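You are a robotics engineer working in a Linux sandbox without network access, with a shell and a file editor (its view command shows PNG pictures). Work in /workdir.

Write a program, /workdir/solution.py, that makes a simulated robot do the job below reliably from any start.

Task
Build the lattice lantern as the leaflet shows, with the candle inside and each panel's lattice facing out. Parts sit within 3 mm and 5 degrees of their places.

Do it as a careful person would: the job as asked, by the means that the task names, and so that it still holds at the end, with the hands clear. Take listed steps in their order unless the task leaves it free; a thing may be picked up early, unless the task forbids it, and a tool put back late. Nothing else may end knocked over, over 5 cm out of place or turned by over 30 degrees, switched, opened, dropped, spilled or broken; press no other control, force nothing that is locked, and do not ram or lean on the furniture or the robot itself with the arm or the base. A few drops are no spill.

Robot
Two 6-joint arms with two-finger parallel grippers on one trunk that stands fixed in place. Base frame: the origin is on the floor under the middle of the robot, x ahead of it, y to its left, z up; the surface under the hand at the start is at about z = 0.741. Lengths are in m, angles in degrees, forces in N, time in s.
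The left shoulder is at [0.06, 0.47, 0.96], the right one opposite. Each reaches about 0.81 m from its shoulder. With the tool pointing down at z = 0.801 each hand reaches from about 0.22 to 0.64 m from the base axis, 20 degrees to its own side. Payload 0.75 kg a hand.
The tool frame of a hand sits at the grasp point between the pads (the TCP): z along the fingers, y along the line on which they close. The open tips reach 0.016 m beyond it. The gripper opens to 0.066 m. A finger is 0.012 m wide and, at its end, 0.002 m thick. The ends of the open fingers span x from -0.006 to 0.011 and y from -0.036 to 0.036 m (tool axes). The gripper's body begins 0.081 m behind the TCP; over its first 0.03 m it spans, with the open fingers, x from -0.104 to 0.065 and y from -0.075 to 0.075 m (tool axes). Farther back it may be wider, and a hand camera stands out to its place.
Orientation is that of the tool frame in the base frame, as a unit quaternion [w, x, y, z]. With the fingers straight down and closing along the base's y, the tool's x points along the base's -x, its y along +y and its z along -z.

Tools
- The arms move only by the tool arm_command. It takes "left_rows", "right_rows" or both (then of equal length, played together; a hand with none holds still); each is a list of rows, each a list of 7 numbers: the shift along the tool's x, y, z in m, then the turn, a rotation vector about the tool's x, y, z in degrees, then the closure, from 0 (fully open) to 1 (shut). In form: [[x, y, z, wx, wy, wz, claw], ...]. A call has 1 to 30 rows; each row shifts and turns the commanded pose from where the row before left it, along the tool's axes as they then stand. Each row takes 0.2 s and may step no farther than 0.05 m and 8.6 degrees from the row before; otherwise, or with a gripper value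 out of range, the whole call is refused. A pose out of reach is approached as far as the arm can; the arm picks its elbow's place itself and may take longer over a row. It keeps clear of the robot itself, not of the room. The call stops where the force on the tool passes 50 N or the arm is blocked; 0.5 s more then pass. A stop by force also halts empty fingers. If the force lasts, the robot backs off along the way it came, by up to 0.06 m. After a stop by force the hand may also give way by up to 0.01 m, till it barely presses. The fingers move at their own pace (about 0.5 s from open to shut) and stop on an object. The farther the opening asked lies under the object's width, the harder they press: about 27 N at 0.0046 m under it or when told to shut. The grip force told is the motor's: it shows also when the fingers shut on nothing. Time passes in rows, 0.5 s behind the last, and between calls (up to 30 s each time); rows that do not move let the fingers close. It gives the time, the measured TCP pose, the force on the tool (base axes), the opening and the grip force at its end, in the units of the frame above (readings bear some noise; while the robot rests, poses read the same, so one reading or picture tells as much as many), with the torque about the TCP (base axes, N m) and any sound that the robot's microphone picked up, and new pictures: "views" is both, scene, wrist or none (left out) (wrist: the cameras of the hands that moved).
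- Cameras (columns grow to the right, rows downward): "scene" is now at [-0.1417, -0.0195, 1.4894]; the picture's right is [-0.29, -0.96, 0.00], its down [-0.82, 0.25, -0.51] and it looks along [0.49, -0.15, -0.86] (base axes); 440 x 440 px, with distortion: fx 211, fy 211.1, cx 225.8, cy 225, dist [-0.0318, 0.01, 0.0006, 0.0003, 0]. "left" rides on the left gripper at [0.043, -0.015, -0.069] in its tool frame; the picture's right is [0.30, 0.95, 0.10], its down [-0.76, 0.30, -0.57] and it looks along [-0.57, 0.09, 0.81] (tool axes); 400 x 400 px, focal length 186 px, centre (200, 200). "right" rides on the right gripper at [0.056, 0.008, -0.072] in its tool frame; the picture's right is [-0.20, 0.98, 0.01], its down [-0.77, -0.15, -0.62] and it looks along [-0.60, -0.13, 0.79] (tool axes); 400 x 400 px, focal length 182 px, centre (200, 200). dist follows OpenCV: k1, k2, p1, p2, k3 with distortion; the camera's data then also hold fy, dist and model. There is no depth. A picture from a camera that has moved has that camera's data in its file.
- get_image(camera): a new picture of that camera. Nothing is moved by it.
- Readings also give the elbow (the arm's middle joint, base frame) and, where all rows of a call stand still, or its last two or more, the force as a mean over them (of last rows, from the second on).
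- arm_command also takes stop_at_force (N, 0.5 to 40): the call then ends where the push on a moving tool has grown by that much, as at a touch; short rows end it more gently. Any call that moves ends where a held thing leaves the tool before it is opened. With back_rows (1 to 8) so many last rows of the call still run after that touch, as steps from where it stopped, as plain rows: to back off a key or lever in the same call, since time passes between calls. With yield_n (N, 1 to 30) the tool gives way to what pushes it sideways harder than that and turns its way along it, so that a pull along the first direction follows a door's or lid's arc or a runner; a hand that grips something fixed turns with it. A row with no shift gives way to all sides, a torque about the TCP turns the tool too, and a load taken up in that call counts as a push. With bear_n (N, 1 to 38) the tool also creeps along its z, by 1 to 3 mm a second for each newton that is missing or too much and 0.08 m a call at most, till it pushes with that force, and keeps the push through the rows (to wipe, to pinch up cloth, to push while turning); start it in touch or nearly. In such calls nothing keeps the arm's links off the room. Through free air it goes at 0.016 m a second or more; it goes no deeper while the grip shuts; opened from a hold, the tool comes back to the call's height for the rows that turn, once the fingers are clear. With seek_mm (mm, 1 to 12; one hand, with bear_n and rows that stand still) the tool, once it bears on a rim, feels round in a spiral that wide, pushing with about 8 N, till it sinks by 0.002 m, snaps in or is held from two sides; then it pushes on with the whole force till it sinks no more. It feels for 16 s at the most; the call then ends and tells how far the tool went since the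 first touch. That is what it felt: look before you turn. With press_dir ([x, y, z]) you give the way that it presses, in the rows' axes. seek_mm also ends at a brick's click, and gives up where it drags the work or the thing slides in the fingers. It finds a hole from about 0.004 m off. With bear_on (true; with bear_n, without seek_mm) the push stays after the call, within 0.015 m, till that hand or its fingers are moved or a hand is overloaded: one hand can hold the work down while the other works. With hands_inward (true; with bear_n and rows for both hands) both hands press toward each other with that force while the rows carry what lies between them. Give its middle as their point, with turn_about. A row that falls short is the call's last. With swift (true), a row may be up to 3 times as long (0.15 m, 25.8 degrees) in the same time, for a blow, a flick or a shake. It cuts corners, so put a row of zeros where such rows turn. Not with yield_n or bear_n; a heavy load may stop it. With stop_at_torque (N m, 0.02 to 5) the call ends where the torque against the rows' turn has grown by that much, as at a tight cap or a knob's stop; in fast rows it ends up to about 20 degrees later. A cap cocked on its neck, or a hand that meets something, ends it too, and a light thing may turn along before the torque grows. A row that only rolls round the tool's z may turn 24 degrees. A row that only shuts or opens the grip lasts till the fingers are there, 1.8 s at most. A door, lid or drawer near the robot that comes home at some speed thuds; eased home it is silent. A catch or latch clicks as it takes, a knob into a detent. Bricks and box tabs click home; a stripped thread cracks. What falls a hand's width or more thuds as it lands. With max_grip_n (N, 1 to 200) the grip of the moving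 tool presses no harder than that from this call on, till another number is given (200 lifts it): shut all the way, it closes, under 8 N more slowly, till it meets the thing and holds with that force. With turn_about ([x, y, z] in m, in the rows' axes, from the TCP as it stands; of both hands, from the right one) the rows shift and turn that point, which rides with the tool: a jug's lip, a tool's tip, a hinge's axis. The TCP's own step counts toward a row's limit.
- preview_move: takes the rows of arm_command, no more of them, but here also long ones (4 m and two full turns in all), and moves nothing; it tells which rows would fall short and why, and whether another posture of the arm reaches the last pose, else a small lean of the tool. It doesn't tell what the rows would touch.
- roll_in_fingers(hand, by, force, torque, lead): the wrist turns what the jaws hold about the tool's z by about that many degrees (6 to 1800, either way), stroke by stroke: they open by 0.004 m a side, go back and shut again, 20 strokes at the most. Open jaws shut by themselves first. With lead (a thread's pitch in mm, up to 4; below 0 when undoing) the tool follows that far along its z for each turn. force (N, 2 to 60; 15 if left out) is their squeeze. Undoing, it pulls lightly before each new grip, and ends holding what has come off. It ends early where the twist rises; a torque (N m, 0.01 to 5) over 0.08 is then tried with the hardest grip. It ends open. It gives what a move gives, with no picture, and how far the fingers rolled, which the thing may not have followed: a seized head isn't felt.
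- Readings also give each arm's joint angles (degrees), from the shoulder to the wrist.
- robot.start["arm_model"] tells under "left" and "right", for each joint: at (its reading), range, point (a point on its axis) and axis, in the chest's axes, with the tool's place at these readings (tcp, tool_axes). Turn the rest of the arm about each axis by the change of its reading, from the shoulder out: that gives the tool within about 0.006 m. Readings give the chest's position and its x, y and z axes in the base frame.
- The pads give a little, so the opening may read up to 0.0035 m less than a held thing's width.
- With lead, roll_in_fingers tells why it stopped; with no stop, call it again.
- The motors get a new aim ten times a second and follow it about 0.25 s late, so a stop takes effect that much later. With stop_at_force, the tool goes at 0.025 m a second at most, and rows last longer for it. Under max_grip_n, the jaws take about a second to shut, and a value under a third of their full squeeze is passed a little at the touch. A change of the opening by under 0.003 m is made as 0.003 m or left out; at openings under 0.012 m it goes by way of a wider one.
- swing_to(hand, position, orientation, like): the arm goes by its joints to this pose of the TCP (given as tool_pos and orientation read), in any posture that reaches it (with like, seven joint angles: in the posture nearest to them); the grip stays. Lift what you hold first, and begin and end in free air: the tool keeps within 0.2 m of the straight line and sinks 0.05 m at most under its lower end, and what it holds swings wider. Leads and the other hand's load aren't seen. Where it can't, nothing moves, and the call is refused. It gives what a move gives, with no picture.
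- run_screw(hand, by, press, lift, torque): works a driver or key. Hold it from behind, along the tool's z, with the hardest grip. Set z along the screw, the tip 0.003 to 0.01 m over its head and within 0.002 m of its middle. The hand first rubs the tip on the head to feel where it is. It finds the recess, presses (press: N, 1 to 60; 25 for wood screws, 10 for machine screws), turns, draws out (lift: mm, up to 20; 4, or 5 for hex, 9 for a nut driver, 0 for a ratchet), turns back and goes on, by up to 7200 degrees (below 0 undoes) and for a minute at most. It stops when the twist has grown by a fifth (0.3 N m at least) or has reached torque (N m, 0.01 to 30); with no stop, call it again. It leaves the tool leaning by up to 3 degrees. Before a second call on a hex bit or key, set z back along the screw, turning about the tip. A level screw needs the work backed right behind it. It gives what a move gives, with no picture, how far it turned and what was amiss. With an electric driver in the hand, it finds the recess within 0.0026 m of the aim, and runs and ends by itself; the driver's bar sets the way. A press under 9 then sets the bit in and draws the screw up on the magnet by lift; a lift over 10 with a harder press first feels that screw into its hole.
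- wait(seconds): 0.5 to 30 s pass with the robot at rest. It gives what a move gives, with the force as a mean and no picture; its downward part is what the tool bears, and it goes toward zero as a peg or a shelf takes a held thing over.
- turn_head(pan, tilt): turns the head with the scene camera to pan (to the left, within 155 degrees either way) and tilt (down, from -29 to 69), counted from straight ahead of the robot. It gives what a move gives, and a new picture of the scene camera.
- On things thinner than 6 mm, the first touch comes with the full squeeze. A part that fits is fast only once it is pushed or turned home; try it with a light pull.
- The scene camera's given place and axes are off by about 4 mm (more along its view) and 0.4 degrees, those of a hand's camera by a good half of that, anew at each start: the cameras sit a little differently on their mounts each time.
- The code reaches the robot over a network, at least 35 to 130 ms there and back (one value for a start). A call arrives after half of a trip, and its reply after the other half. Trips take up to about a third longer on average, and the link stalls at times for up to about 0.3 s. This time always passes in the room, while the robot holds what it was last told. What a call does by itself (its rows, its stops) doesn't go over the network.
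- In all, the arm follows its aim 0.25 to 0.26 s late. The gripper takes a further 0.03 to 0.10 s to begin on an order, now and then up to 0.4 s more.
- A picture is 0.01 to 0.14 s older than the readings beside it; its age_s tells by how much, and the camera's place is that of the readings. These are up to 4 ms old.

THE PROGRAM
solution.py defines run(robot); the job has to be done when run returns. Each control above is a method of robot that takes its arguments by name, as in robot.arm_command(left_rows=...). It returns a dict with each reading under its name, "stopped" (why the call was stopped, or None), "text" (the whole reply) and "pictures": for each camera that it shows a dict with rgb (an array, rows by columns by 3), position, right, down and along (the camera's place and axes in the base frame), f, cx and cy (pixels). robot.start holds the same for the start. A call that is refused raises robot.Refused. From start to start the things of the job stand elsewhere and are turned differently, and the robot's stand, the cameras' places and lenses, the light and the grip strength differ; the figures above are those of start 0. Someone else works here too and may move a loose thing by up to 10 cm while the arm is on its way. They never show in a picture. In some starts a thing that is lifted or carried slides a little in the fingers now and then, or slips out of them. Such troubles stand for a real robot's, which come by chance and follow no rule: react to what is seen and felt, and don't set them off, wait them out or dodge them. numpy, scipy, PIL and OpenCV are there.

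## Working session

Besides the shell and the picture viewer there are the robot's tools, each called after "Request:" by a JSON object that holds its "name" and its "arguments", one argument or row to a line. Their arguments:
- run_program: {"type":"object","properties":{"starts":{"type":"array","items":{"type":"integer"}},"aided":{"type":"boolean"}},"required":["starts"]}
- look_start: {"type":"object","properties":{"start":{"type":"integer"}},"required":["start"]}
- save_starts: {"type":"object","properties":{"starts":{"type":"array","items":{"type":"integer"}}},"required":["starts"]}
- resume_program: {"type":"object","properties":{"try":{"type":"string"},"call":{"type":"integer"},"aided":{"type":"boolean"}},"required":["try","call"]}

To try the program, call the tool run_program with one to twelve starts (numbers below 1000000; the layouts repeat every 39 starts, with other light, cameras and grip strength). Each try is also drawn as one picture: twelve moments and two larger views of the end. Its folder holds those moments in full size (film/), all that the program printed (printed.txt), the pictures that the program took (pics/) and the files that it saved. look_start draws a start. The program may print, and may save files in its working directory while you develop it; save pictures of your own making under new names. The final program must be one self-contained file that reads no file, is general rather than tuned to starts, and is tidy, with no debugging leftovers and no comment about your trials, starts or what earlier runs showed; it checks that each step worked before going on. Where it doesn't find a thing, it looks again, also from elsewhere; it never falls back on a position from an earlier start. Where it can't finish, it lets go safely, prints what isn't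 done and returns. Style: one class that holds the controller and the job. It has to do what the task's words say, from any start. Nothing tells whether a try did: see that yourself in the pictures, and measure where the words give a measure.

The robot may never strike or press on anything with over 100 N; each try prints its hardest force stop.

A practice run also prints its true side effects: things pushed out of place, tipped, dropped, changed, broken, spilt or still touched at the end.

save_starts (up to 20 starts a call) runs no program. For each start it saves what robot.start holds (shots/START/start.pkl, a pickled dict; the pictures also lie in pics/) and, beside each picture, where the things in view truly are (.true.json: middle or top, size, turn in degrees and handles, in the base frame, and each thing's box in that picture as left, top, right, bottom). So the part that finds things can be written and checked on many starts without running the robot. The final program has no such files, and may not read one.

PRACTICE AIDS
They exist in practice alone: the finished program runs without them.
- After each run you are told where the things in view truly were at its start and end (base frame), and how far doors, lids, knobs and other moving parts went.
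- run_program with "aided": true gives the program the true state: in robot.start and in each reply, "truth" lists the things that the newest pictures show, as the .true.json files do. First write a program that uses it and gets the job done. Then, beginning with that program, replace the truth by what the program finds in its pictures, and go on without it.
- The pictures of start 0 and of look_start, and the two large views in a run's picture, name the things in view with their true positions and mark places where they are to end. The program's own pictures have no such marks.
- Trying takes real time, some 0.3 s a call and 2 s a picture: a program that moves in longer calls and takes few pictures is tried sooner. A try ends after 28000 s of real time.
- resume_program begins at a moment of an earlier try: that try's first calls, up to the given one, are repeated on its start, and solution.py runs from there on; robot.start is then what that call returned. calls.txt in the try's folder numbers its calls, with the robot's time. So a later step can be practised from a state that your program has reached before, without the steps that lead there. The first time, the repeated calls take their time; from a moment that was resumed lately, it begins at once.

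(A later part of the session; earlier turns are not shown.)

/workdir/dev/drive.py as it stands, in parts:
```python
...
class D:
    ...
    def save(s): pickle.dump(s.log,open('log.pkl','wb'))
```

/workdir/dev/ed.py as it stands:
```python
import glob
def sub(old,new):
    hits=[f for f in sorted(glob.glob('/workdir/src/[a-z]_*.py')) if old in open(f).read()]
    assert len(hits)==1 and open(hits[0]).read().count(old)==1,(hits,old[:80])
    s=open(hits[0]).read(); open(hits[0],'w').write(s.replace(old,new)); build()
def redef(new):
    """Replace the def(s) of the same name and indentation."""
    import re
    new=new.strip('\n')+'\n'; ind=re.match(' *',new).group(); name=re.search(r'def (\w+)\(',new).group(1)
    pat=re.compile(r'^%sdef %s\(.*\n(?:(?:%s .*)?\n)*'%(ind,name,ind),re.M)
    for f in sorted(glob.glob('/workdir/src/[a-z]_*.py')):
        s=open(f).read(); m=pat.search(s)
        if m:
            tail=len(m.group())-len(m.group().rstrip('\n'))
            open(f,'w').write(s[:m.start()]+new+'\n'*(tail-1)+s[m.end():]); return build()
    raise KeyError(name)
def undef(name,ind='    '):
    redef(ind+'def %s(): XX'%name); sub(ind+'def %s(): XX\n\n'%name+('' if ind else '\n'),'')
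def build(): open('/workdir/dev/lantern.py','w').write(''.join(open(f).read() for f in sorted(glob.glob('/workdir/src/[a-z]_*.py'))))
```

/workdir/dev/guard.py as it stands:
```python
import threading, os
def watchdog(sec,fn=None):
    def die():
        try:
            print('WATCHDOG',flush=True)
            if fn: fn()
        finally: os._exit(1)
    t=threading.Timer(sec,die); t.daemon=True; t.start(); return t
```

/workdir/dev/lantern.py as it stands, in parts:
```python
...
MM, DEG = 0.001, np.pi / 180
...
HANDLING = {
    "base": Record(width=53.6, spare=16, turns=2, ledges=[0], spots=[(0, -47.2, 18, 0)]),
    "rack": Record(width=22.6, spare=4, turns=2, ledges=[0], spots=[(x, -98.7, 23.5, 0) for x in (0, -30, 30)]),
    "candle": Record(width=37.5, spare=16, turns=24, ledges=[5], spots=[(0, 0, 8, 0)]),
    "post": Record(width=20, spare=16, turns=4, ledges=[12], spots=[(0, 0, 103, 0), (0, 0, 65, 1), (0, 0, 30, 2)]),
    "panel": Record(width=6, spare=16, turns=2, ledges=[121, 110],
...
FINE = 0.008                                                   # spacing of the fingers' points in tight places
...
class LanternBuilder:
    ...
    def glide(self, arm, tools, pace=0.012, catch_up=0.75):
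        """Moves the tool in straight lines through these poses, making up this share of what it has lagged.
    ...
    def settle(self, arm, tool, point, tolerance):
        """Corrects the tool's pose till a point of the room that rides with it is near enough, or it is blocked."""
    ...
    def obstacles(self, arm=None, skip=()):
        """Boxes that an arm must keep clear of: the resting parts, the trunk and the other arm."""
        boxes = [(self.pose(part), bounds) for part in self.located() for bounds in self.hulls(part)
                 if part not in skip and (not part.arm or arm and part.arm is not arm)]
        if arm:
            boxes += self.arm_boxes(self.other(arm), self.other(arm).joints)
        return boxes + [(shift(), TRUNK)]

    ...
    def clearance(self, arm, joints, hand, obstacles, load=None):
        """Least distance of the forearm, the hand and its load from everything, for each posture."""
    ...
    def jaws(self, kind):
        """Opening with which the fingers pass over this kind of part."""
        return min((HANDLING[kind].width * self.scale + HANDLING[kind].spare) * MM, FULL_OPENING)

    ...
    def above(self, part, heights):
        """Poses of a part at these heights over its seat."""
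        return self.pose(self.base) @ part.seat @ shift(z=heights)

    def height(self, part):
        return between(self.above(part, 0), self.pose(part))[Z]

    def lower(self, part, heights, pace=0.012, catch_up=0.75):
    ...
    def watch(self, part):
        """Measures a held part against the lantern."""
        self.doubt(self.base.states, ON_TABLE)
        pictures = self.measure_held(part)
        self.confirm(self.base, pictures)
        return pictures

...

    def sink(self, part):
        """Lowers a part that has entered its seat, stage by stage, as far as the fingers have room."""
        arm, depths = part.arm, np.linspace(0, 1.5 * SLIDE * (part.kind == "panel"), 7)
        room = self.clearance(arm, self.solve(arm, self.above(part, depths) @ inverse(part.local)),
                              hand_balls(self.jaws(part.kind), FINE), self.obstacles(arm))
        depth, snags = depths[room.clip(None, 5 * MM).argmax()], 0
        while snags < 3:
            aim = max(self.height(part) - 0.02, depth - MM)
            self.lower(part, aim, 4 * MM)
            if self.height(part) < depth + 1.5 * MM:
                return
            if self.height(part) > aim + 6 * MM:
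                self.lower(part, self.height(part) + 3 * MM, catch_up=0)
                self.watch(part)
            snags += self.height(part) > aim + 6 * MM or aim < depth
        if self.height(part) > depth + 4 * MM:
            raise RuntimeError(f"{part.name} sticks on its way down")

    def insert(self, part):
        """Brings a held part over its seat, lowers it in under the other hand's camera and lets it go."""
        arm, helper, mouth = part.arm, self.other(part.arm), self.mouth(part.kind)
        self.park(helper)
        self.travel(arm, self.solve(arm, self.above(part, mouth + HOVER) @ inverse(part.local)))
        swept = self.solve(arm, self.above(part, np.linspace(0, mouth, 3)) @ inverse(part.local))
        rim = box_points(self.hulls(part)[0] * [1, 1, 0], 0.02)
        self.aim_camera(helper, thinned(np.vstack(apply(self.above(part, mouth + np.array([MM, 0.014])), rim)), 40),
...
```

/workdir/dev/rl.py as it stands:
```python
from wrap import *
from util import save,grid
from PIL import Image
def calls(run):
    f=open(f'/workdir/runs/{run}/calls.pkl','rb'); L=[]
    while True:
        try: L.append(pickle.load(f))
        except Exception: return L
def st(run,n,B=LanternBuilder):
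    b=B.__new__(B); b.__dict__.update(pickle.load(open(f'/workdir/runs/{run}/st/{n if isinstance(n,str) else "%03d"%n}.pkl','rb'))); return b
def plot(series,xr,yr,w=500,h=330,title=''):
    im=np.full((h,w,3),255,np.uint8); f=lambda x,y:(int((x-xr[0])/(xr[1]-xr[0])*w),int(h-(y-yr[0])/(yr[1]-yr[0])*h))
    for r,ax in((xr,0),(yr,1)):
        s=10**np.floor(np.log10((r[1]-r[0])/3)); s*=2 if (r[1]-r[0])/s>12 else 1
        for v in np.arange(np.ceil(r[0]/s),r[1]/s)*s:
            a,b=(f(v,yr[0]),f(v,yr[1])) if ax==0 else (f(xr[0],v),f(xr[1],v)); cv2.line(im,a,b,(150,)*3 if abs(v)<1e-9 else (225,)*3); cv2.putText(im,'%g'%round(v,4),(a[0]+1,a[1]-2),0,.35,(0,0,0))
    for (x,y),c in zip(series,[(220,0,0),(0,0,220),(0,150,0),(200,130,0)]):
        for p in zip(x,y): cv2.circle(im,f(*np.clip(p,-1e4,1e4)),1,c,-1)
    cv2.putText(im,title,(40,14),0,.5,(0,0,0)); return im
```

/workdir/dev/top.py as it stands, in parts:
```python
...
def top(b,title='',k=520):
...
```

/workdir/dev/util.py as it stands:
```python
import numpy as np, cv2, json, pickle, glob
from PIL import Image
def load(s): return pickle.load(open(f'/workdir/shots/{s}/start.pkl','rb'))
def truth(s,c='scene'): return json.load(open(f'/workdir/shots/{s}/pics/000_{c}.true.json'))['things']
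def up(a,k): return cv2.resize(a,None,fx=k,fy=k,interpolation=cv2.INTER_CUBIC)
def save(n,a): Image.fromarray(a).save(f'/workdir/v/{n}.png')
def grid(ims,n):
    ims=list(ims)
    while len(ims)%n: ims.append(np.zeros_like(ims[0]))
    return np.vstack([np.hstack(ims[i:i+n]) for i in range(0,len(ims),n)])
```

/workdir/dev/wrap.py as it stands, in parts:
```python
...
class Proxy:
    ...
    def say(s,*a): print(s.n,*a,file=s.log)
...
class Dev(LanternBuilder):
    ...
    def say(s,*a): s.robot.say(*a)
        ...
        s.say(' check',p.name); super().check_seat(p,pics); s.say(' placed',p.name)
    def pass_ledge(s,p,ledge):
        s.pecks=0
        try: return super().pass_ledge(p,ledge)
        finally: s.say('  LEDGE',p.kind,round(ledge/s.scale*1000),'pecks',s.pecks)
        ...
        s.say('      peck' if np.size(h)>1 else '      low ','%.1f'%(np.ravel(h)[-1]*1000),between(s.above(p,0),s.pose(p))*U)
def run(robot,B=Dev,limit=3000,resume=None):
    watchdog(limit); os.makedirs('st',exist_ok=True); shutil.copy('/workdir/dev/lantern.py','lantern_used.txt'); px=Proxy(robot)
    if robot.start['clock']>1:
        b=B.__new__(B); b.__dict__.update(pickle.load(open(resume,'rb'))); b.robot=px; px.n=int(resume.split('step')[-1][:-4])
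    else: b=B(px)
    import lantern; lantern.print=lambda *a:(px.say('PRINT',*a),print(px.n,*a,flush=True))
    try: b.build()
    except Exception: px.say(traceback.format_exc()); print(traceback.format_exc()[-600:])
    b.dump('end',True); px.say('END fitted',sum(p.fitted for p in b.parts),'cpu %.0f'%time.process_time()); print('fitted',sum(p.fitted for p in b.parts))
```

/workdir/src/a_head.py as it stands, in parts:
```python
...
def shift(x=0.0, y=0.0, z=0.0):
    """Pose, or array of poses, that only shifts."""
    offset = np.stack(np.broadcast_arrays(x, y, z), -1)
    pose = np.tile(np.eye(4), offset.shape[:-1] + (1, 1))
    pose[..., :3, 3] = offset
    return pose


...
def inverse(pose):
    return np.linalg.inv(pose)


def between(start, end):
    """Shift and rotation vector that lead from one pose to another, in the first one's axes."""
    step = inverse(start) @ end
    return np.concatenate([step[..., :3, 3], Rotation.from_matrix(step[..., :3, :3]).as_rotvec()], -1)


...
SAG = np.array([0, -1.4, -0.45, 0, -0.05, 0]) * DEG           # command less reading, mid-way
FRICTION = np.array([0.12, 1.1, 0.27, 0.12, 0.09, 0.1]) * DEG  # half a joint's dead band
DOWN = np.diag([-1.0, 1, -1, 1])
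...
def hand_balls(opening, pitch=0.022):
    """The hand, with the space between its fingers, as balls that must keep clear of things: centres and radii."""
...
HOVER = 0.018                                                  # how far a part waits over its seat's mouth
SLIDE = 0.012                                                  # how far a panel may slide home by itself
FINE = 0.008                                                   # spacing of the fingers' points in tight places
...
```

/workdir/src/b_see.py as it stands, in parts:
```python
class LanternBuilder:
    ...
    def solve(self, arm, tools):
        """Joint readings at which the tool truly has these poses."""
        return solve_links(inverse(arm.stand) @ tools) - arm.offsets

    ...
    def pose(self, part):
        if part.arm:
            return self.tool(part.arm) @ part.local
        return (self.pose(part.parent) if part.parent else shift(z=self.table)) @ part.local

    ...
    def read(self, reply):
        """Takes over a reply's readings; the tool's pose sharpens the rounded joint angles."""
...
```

View /workdir/v/a.png

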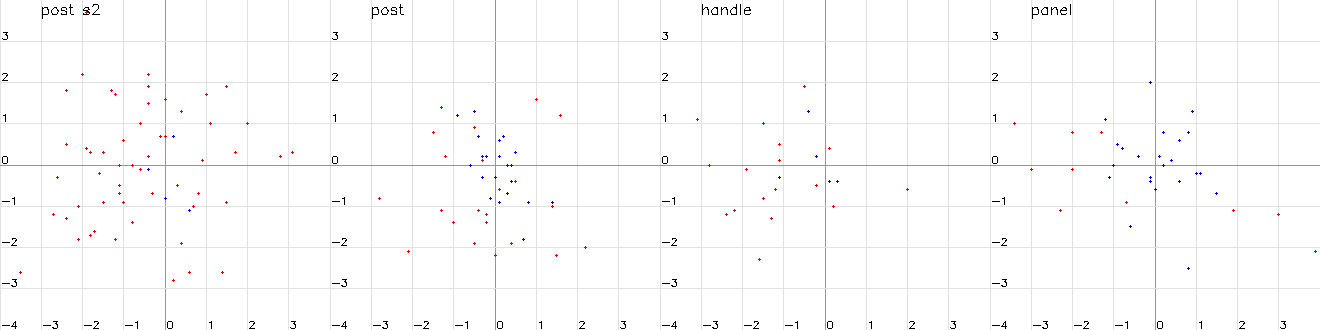

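```bash
cd /workdir/dev; cat > x4.py <<'EOF'
from rl import *
from top import top
import sys
ims=[]
for r in sys.argv[1:]:
    r,_,n=r.partition(':'); f=sorted(glob.glob(f'/workdir/runs/{r}/st/step*'))[0]; b=st(r,n or os.path.basename(f)[:-4]); ims.append(top(b,r))
save('a',grid(ims,min(3,len(ims))))
EOF
python x4.py 014_start{2,4,6,7,9,33}
```

```text
(no output)
```

View /workdir/v/a.png

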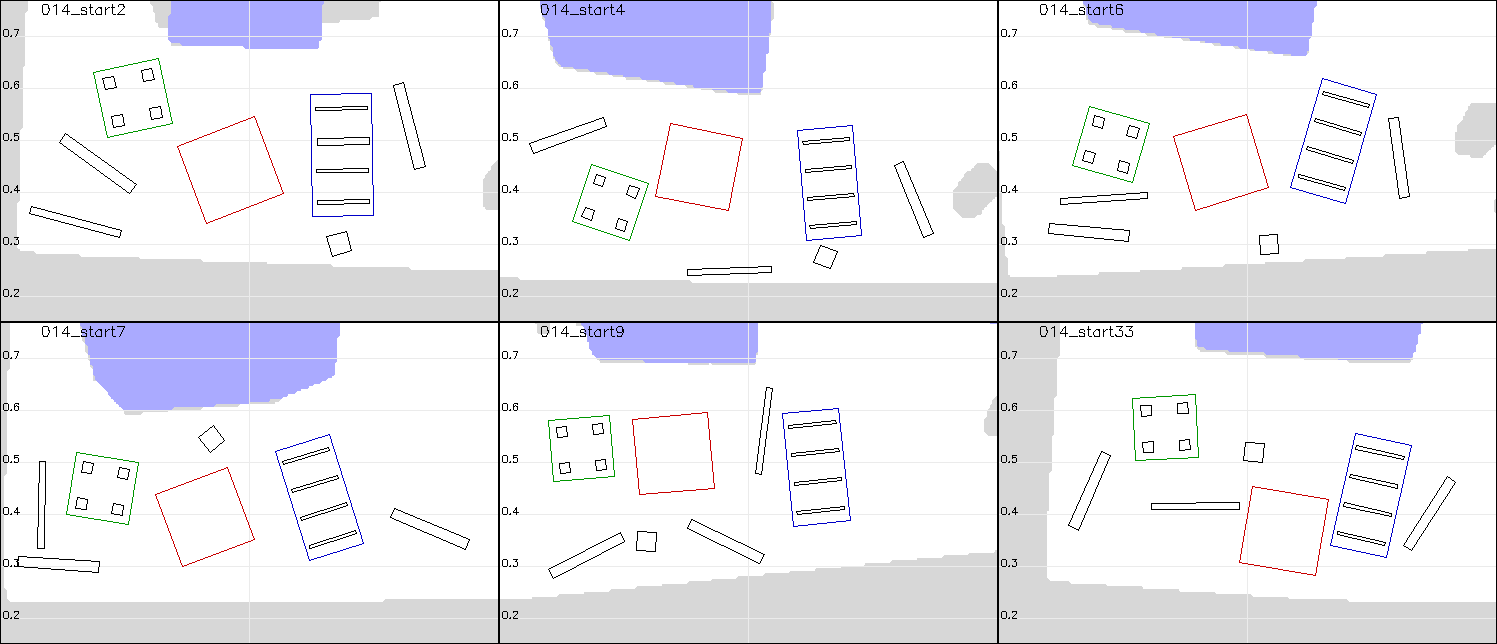

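```bash
cd /workdir; cp -r src src_v2; grep -n "jaws(\|HANDLING\[.*width\|grasps(\|sharing(\|MEETINGS\|rests(\|RESTS" src/*.py; ls runs/014_start9/pics | tail -32 | tr '\n' ' '
```

```text
src/a_head.py:322:RESTS = {"post": [turn(Y, 90 * DEG)], "panel": [turn(X, 90 * DEG)],
src/a_head.py:327:def grasps(kind, scale):
src/a_head.py:439:MEETINGS = np.vstack([shift(*place) @ turn(Z, np.arange(12) * 30 * DEG)
src/c_move.py:196:    def jaws(self, kind):
src/c_move.py:198:        return min((HANDLING[kind].width * self.scale + HANDLING[kind].spare) * MM, FULL_OPENING)
src/c_move.py:208:    def grasps(self, part):
src/c_move.py:210:        tools, costs = grasps(part.kind, self.scale)
src/c_move.py:217:        tools, costs = self.grasps(part)
src/c_move.py:218:        hand = hand_balls(self.jaws(part.kind), FINE if rise else 0.03)
src/c_move.py:221:            tools, costs = skewed(tools, skew, self.jaws(part.kind)), costs + abs(skew) / (3 * DEG)
src/c_move.py:233:    def sharing(self, kind):
src/c_move.py:236:            tools, opening = grasps(kind, self.scale)[0], self.jaws(kind)
src/c_move.py:248:        in_air = 0.3 * self.access(part, MEETINGS, 0, others)
src/c_move.py:249:        in_air[gaps(apply(MEETINGS, box_points(self.hulls(part)[-1], 0.02)), np.zeros(1), others) < 0.02] = np.inf
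src/c_move.py:251:        return pairs.min(0) + self.sharing(part.kind) + PASSING, pairs.argmin(0)
src/c_move.py:259:        tools, rise, others = self.grasps(part)[0], self.mouth(part.kind) + HOVER, self.obstacles(skip=[part])
src/c_move.py:283:                legs.append((self.arms[hand], tools[grasp], MEETINGS[meetings[(given, grasp) if hand else (grasp, given)]]))
src/c_move.py:361:                return self.arms[hand], self.grasps(stand)[0][grasp], places[index]
src/d_job.py:4:    def rests(self, part):
src/d_job.py:7:        turned = [(rest, apply(rest, np.vstack(corners))) for rest in RESTS.get(part.kind, QUARTERS[:1])]
src/d_job.py:12:        rests = self.rests(part)[:None if part.fallen else 1]
src/d_job.py:130:        return abs(arm.opening + MM - HANDLING[part.kind].width * MM * self.scale) < 3 * MM
src/d_job.py:135:            return skewed(self.pose(part) @ grasp, skew, self.jaws(part.kind)) @ shift(z=-back)
src/d_job.py:137:        self.set_opening(arm, max(self.jaws(part.kind), 0 if part.arm else 0.04))
src/d_job.py:145:        self.set_opening(arm, self.jaws(part.kind))
src/d_job.py:164:        self.set_opening(arm, self.jaws(kind))
src/d_job.py:220:        places = np.vstack([shift(x, y, self.table) @ turn(Z, yaws) @ rest for rest in self.rests(part)[:1] + [shift()]])
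src/d_job.py:222:        gap = self.clearance(arm, joints, hand_balls(self.jaws(part.kind)), self.obstacles(arm))
src/d_job.py:293:                              hand_balls(self.jaws(part.kind), FINE), self.obstacles(arm))
676_right.json 676_right.png 678_right.json 678_right.png 680_right.json 680_right.png 682_right.json 682_right.png 684_right.json 684_right.png 686_right.json 686_right.png 688_right.json 688_right.png 690_right.json 690_right.png 693_right.json 693_right.png 695_right.json 695_right.png 697_right.json 697_right.png 699_right.json 699_right.png 701_right.json 701_right.png 703_right.json 703_right.png 705_right.json 705_right.png 707_right.json 707_right.png 
```

```bash
cd /workdir/dev; cat > e5.py <<'EOF'
from ed import *
sub('FRICTION = np.array([0.12, 1.1, 0.27, 0.12, 0.09, 0.1]) * DEG  #','FRICTION = np.array([0.11, 1.14, 0.33, 0.11, 0.13, 0.13]) * DEG  #')
redef('''
    def pass_ledge(self, part, ledge, drift):
        """Tries once to lower a part past a height at which it can catch; if it lands on the rim, it is raised again.

        The aim allows for a sideways drift. Gives how far off the part has landed, or None if it is in.
        """
        aims = self.above(part, ledge + np.array([4, 1, -5.5]) * MM) @ shift(*-drift)
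        self.settle(part.arm, aims[0] @ inverse(part.local), aims[0, :3, 3], 0.8 * MM)
        self.glide(part.arm, aims[1:] @ inverse(part.local), 2 * MM)
        landing = self.offset(part)
        if landing[Z] < ledge - ENTERED:
            self.watch(part)
            if self.offset(part)[Z] < ledge - ENTERED:
                return None
        self.lower(part, ledge + 7 * MM, catch_up=0)
        self.watch(part)
        return landing[:2]
''')
redef('''
    def sink(self, part):
        """Lowers a part into its seat, ledge by ledge and stage by stage, as far as the fingers have room."""
        arm, depths = part.arm, np.linspace(0, 1.5 * SLIDE * (part.kind == "panel"), 7)
        room = self.clearance(arm, self.solve(arm, self.above(part, depths) @ inverse(part.local)),
                              hand_balls(self.jaws(part.kind), FINE), self.obstacles(arm))
        depth, drift, misses, snags = depths[room.clip(None, 5 * MM).argmax()], np.zeros(2), 0, 0
        ledges = np.array(HANDLING[part.kind].ledges) * MM * self.scale
        while (height := self.offset(part)[Z]) > depth + (1.5 + 0.5 * snags) * MM:
            if misses >= 12 or snags >= 4:
                raise RuntimeError(f"{part.name} does not go into its seat")
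            if height > ledges[-1] - ENTERED:
                landing = self.pass_ledge(part, ledges[height > ledges - ENTERED][0], drift)
                if landing is not None:
                    misses += 1
                    drift = drift + landing.clip(-2 * MM, 2 * MM) / (misses + 2)
                continue
            aim = max(height - 0.02, depth - 1.5 * MM)
            self.lower(part, aim, 4 * MM, catch_up=0.75 * (height < ledges[-1] - 0.015))
            stuck = self.offset(part)[Z] > aim + 6 * MM
            snags += stuck or aim < depth
            if stuck:
                self.lower(part, self.offset(part)[Z] + 3 * MM, catch_up=0)
                self.watch(part)
''')
sub('''    def height(self, part):
        return between(self.above(part, 0), self.pose(part))[Z]
''','''    def offset(self, part):
        return between(self.above(part, 0), self.pose(part))
''')
sub('''SLIDE = 0.012 ''','''ENTERED = 0.0015                                               # how far under a ledge a part has surely passed it
SLIDE = 0.012 ''')
s=open('wrap.py').read()
a=s.index('    def pass_ledge'); b=s.index('def run(')
s=s[:a]+'''    def pass_ledge(s,p,ledge,drift):
        r=super().pass_ledge(p,ledge,drift); s.pecks+=1; s.say('      peck',round(ledge/s.scale*1000),'drift',drift*1000,'IN' if r is None else r*1000); return r
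    def sink(s,p):
        s.pecks=0
        try: return super().sink(p)
        finally: s.say('  PECKS',p.kind,s.pecks)
    def lower(s,p,h,*a,**k):
        super().lower(p,h,*a,**k); s.say('      low ','%.1f'%(h*1000),s.offset(p)*U)
'''+s[b:]
open('wrap.py','w').write(s)
EOF
python e5.py; timeout 280 python fake.py 7; tail -3 /tmp/f/log.txt; cat > sm.sh <<'EOF'
cd /workdir/runs; for d in $1_*; do echo ${d#*_} $(grep PECKS $d/log.txt | awk '{printf "%s%s ",substr($3,1,2),$4}') $(grep -c ' pass ' $d/log.txt)p $(grep ' slide' $d/log.txt | awk '{printf "%s ",$3}') $(tail -1 $d/log.txt); done
EOF
```

```text
22   closed w=36.7 [-0. -0.  0.  0. -0.  0.]
23  insert candle 1 left [ 0.   0.  17.1]
27       low  12.0 [ 0. -0. 12. -0. -0. -0.]Traceback (most recent call last):
  File "/workdir/dev/fake.py", line 29, in <module>
    os.makedirs('/tmp/f',exist_ok=True); os.chdir('/tmp/f'); b=world(int(sys.argv[1]),Blind); b.robot=wrap.Proxy(Fake(b.robot.start,b)); b.build(); print(b.robot.n,time.process_time())
                                                                                                                                         ~~~~~~~^^
  File "/workdir/dev/lantern.py", line 1643, in build
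    troubles += not self.attempt(self.fit_next if self.surveyed else self.survey)
                    ~~~~~~~~~~~~^^^^^^^^^^^^^^^^^^^^^^^^^^^^^^^^^^^^^^^^^^^^^^^^^
  File "/workdir/dev/lantern.py", line 1634, in attempt
    step(*arguments)
    ~~~~^^^^^^^^^^^^
  File "/workdir/dev/wrap.py", line 33, in fit_next
    s.dump('step%03d'%s.robot.n,True); s.say('=== step',s.undone()[0].kind,'cpu=%.0f'%time.process_time(),'s=%.4f z=%.4f'%(s.scale,s.table)); return super().fit_next()
                                                                                                                                                     ~~~~~~~~~~~~~~~~^^
  File "/workdir/dev/lantern.py", line 1629, in fit_next
    self.insert(part)
    ~~~~~~~~~~~^^^^^^
  File "/workdir/dev/wrap.py", line 53, in insert
    try: return super().insert(p)
                ~~~~~~~~~~~~~~^^^
  File "/workdir/dev/lantern.py", line 1568, in insert
    self.pass_ledge(part, ledge * MM * self.scale)
    ~~~~~~~~~~~~~~~^^^^^^^^^^^^^^^^^^^^^^^^^^^^^^^
TypeError: Dev.pass_ledge() missing 1 required positional argument: 'drift'
```

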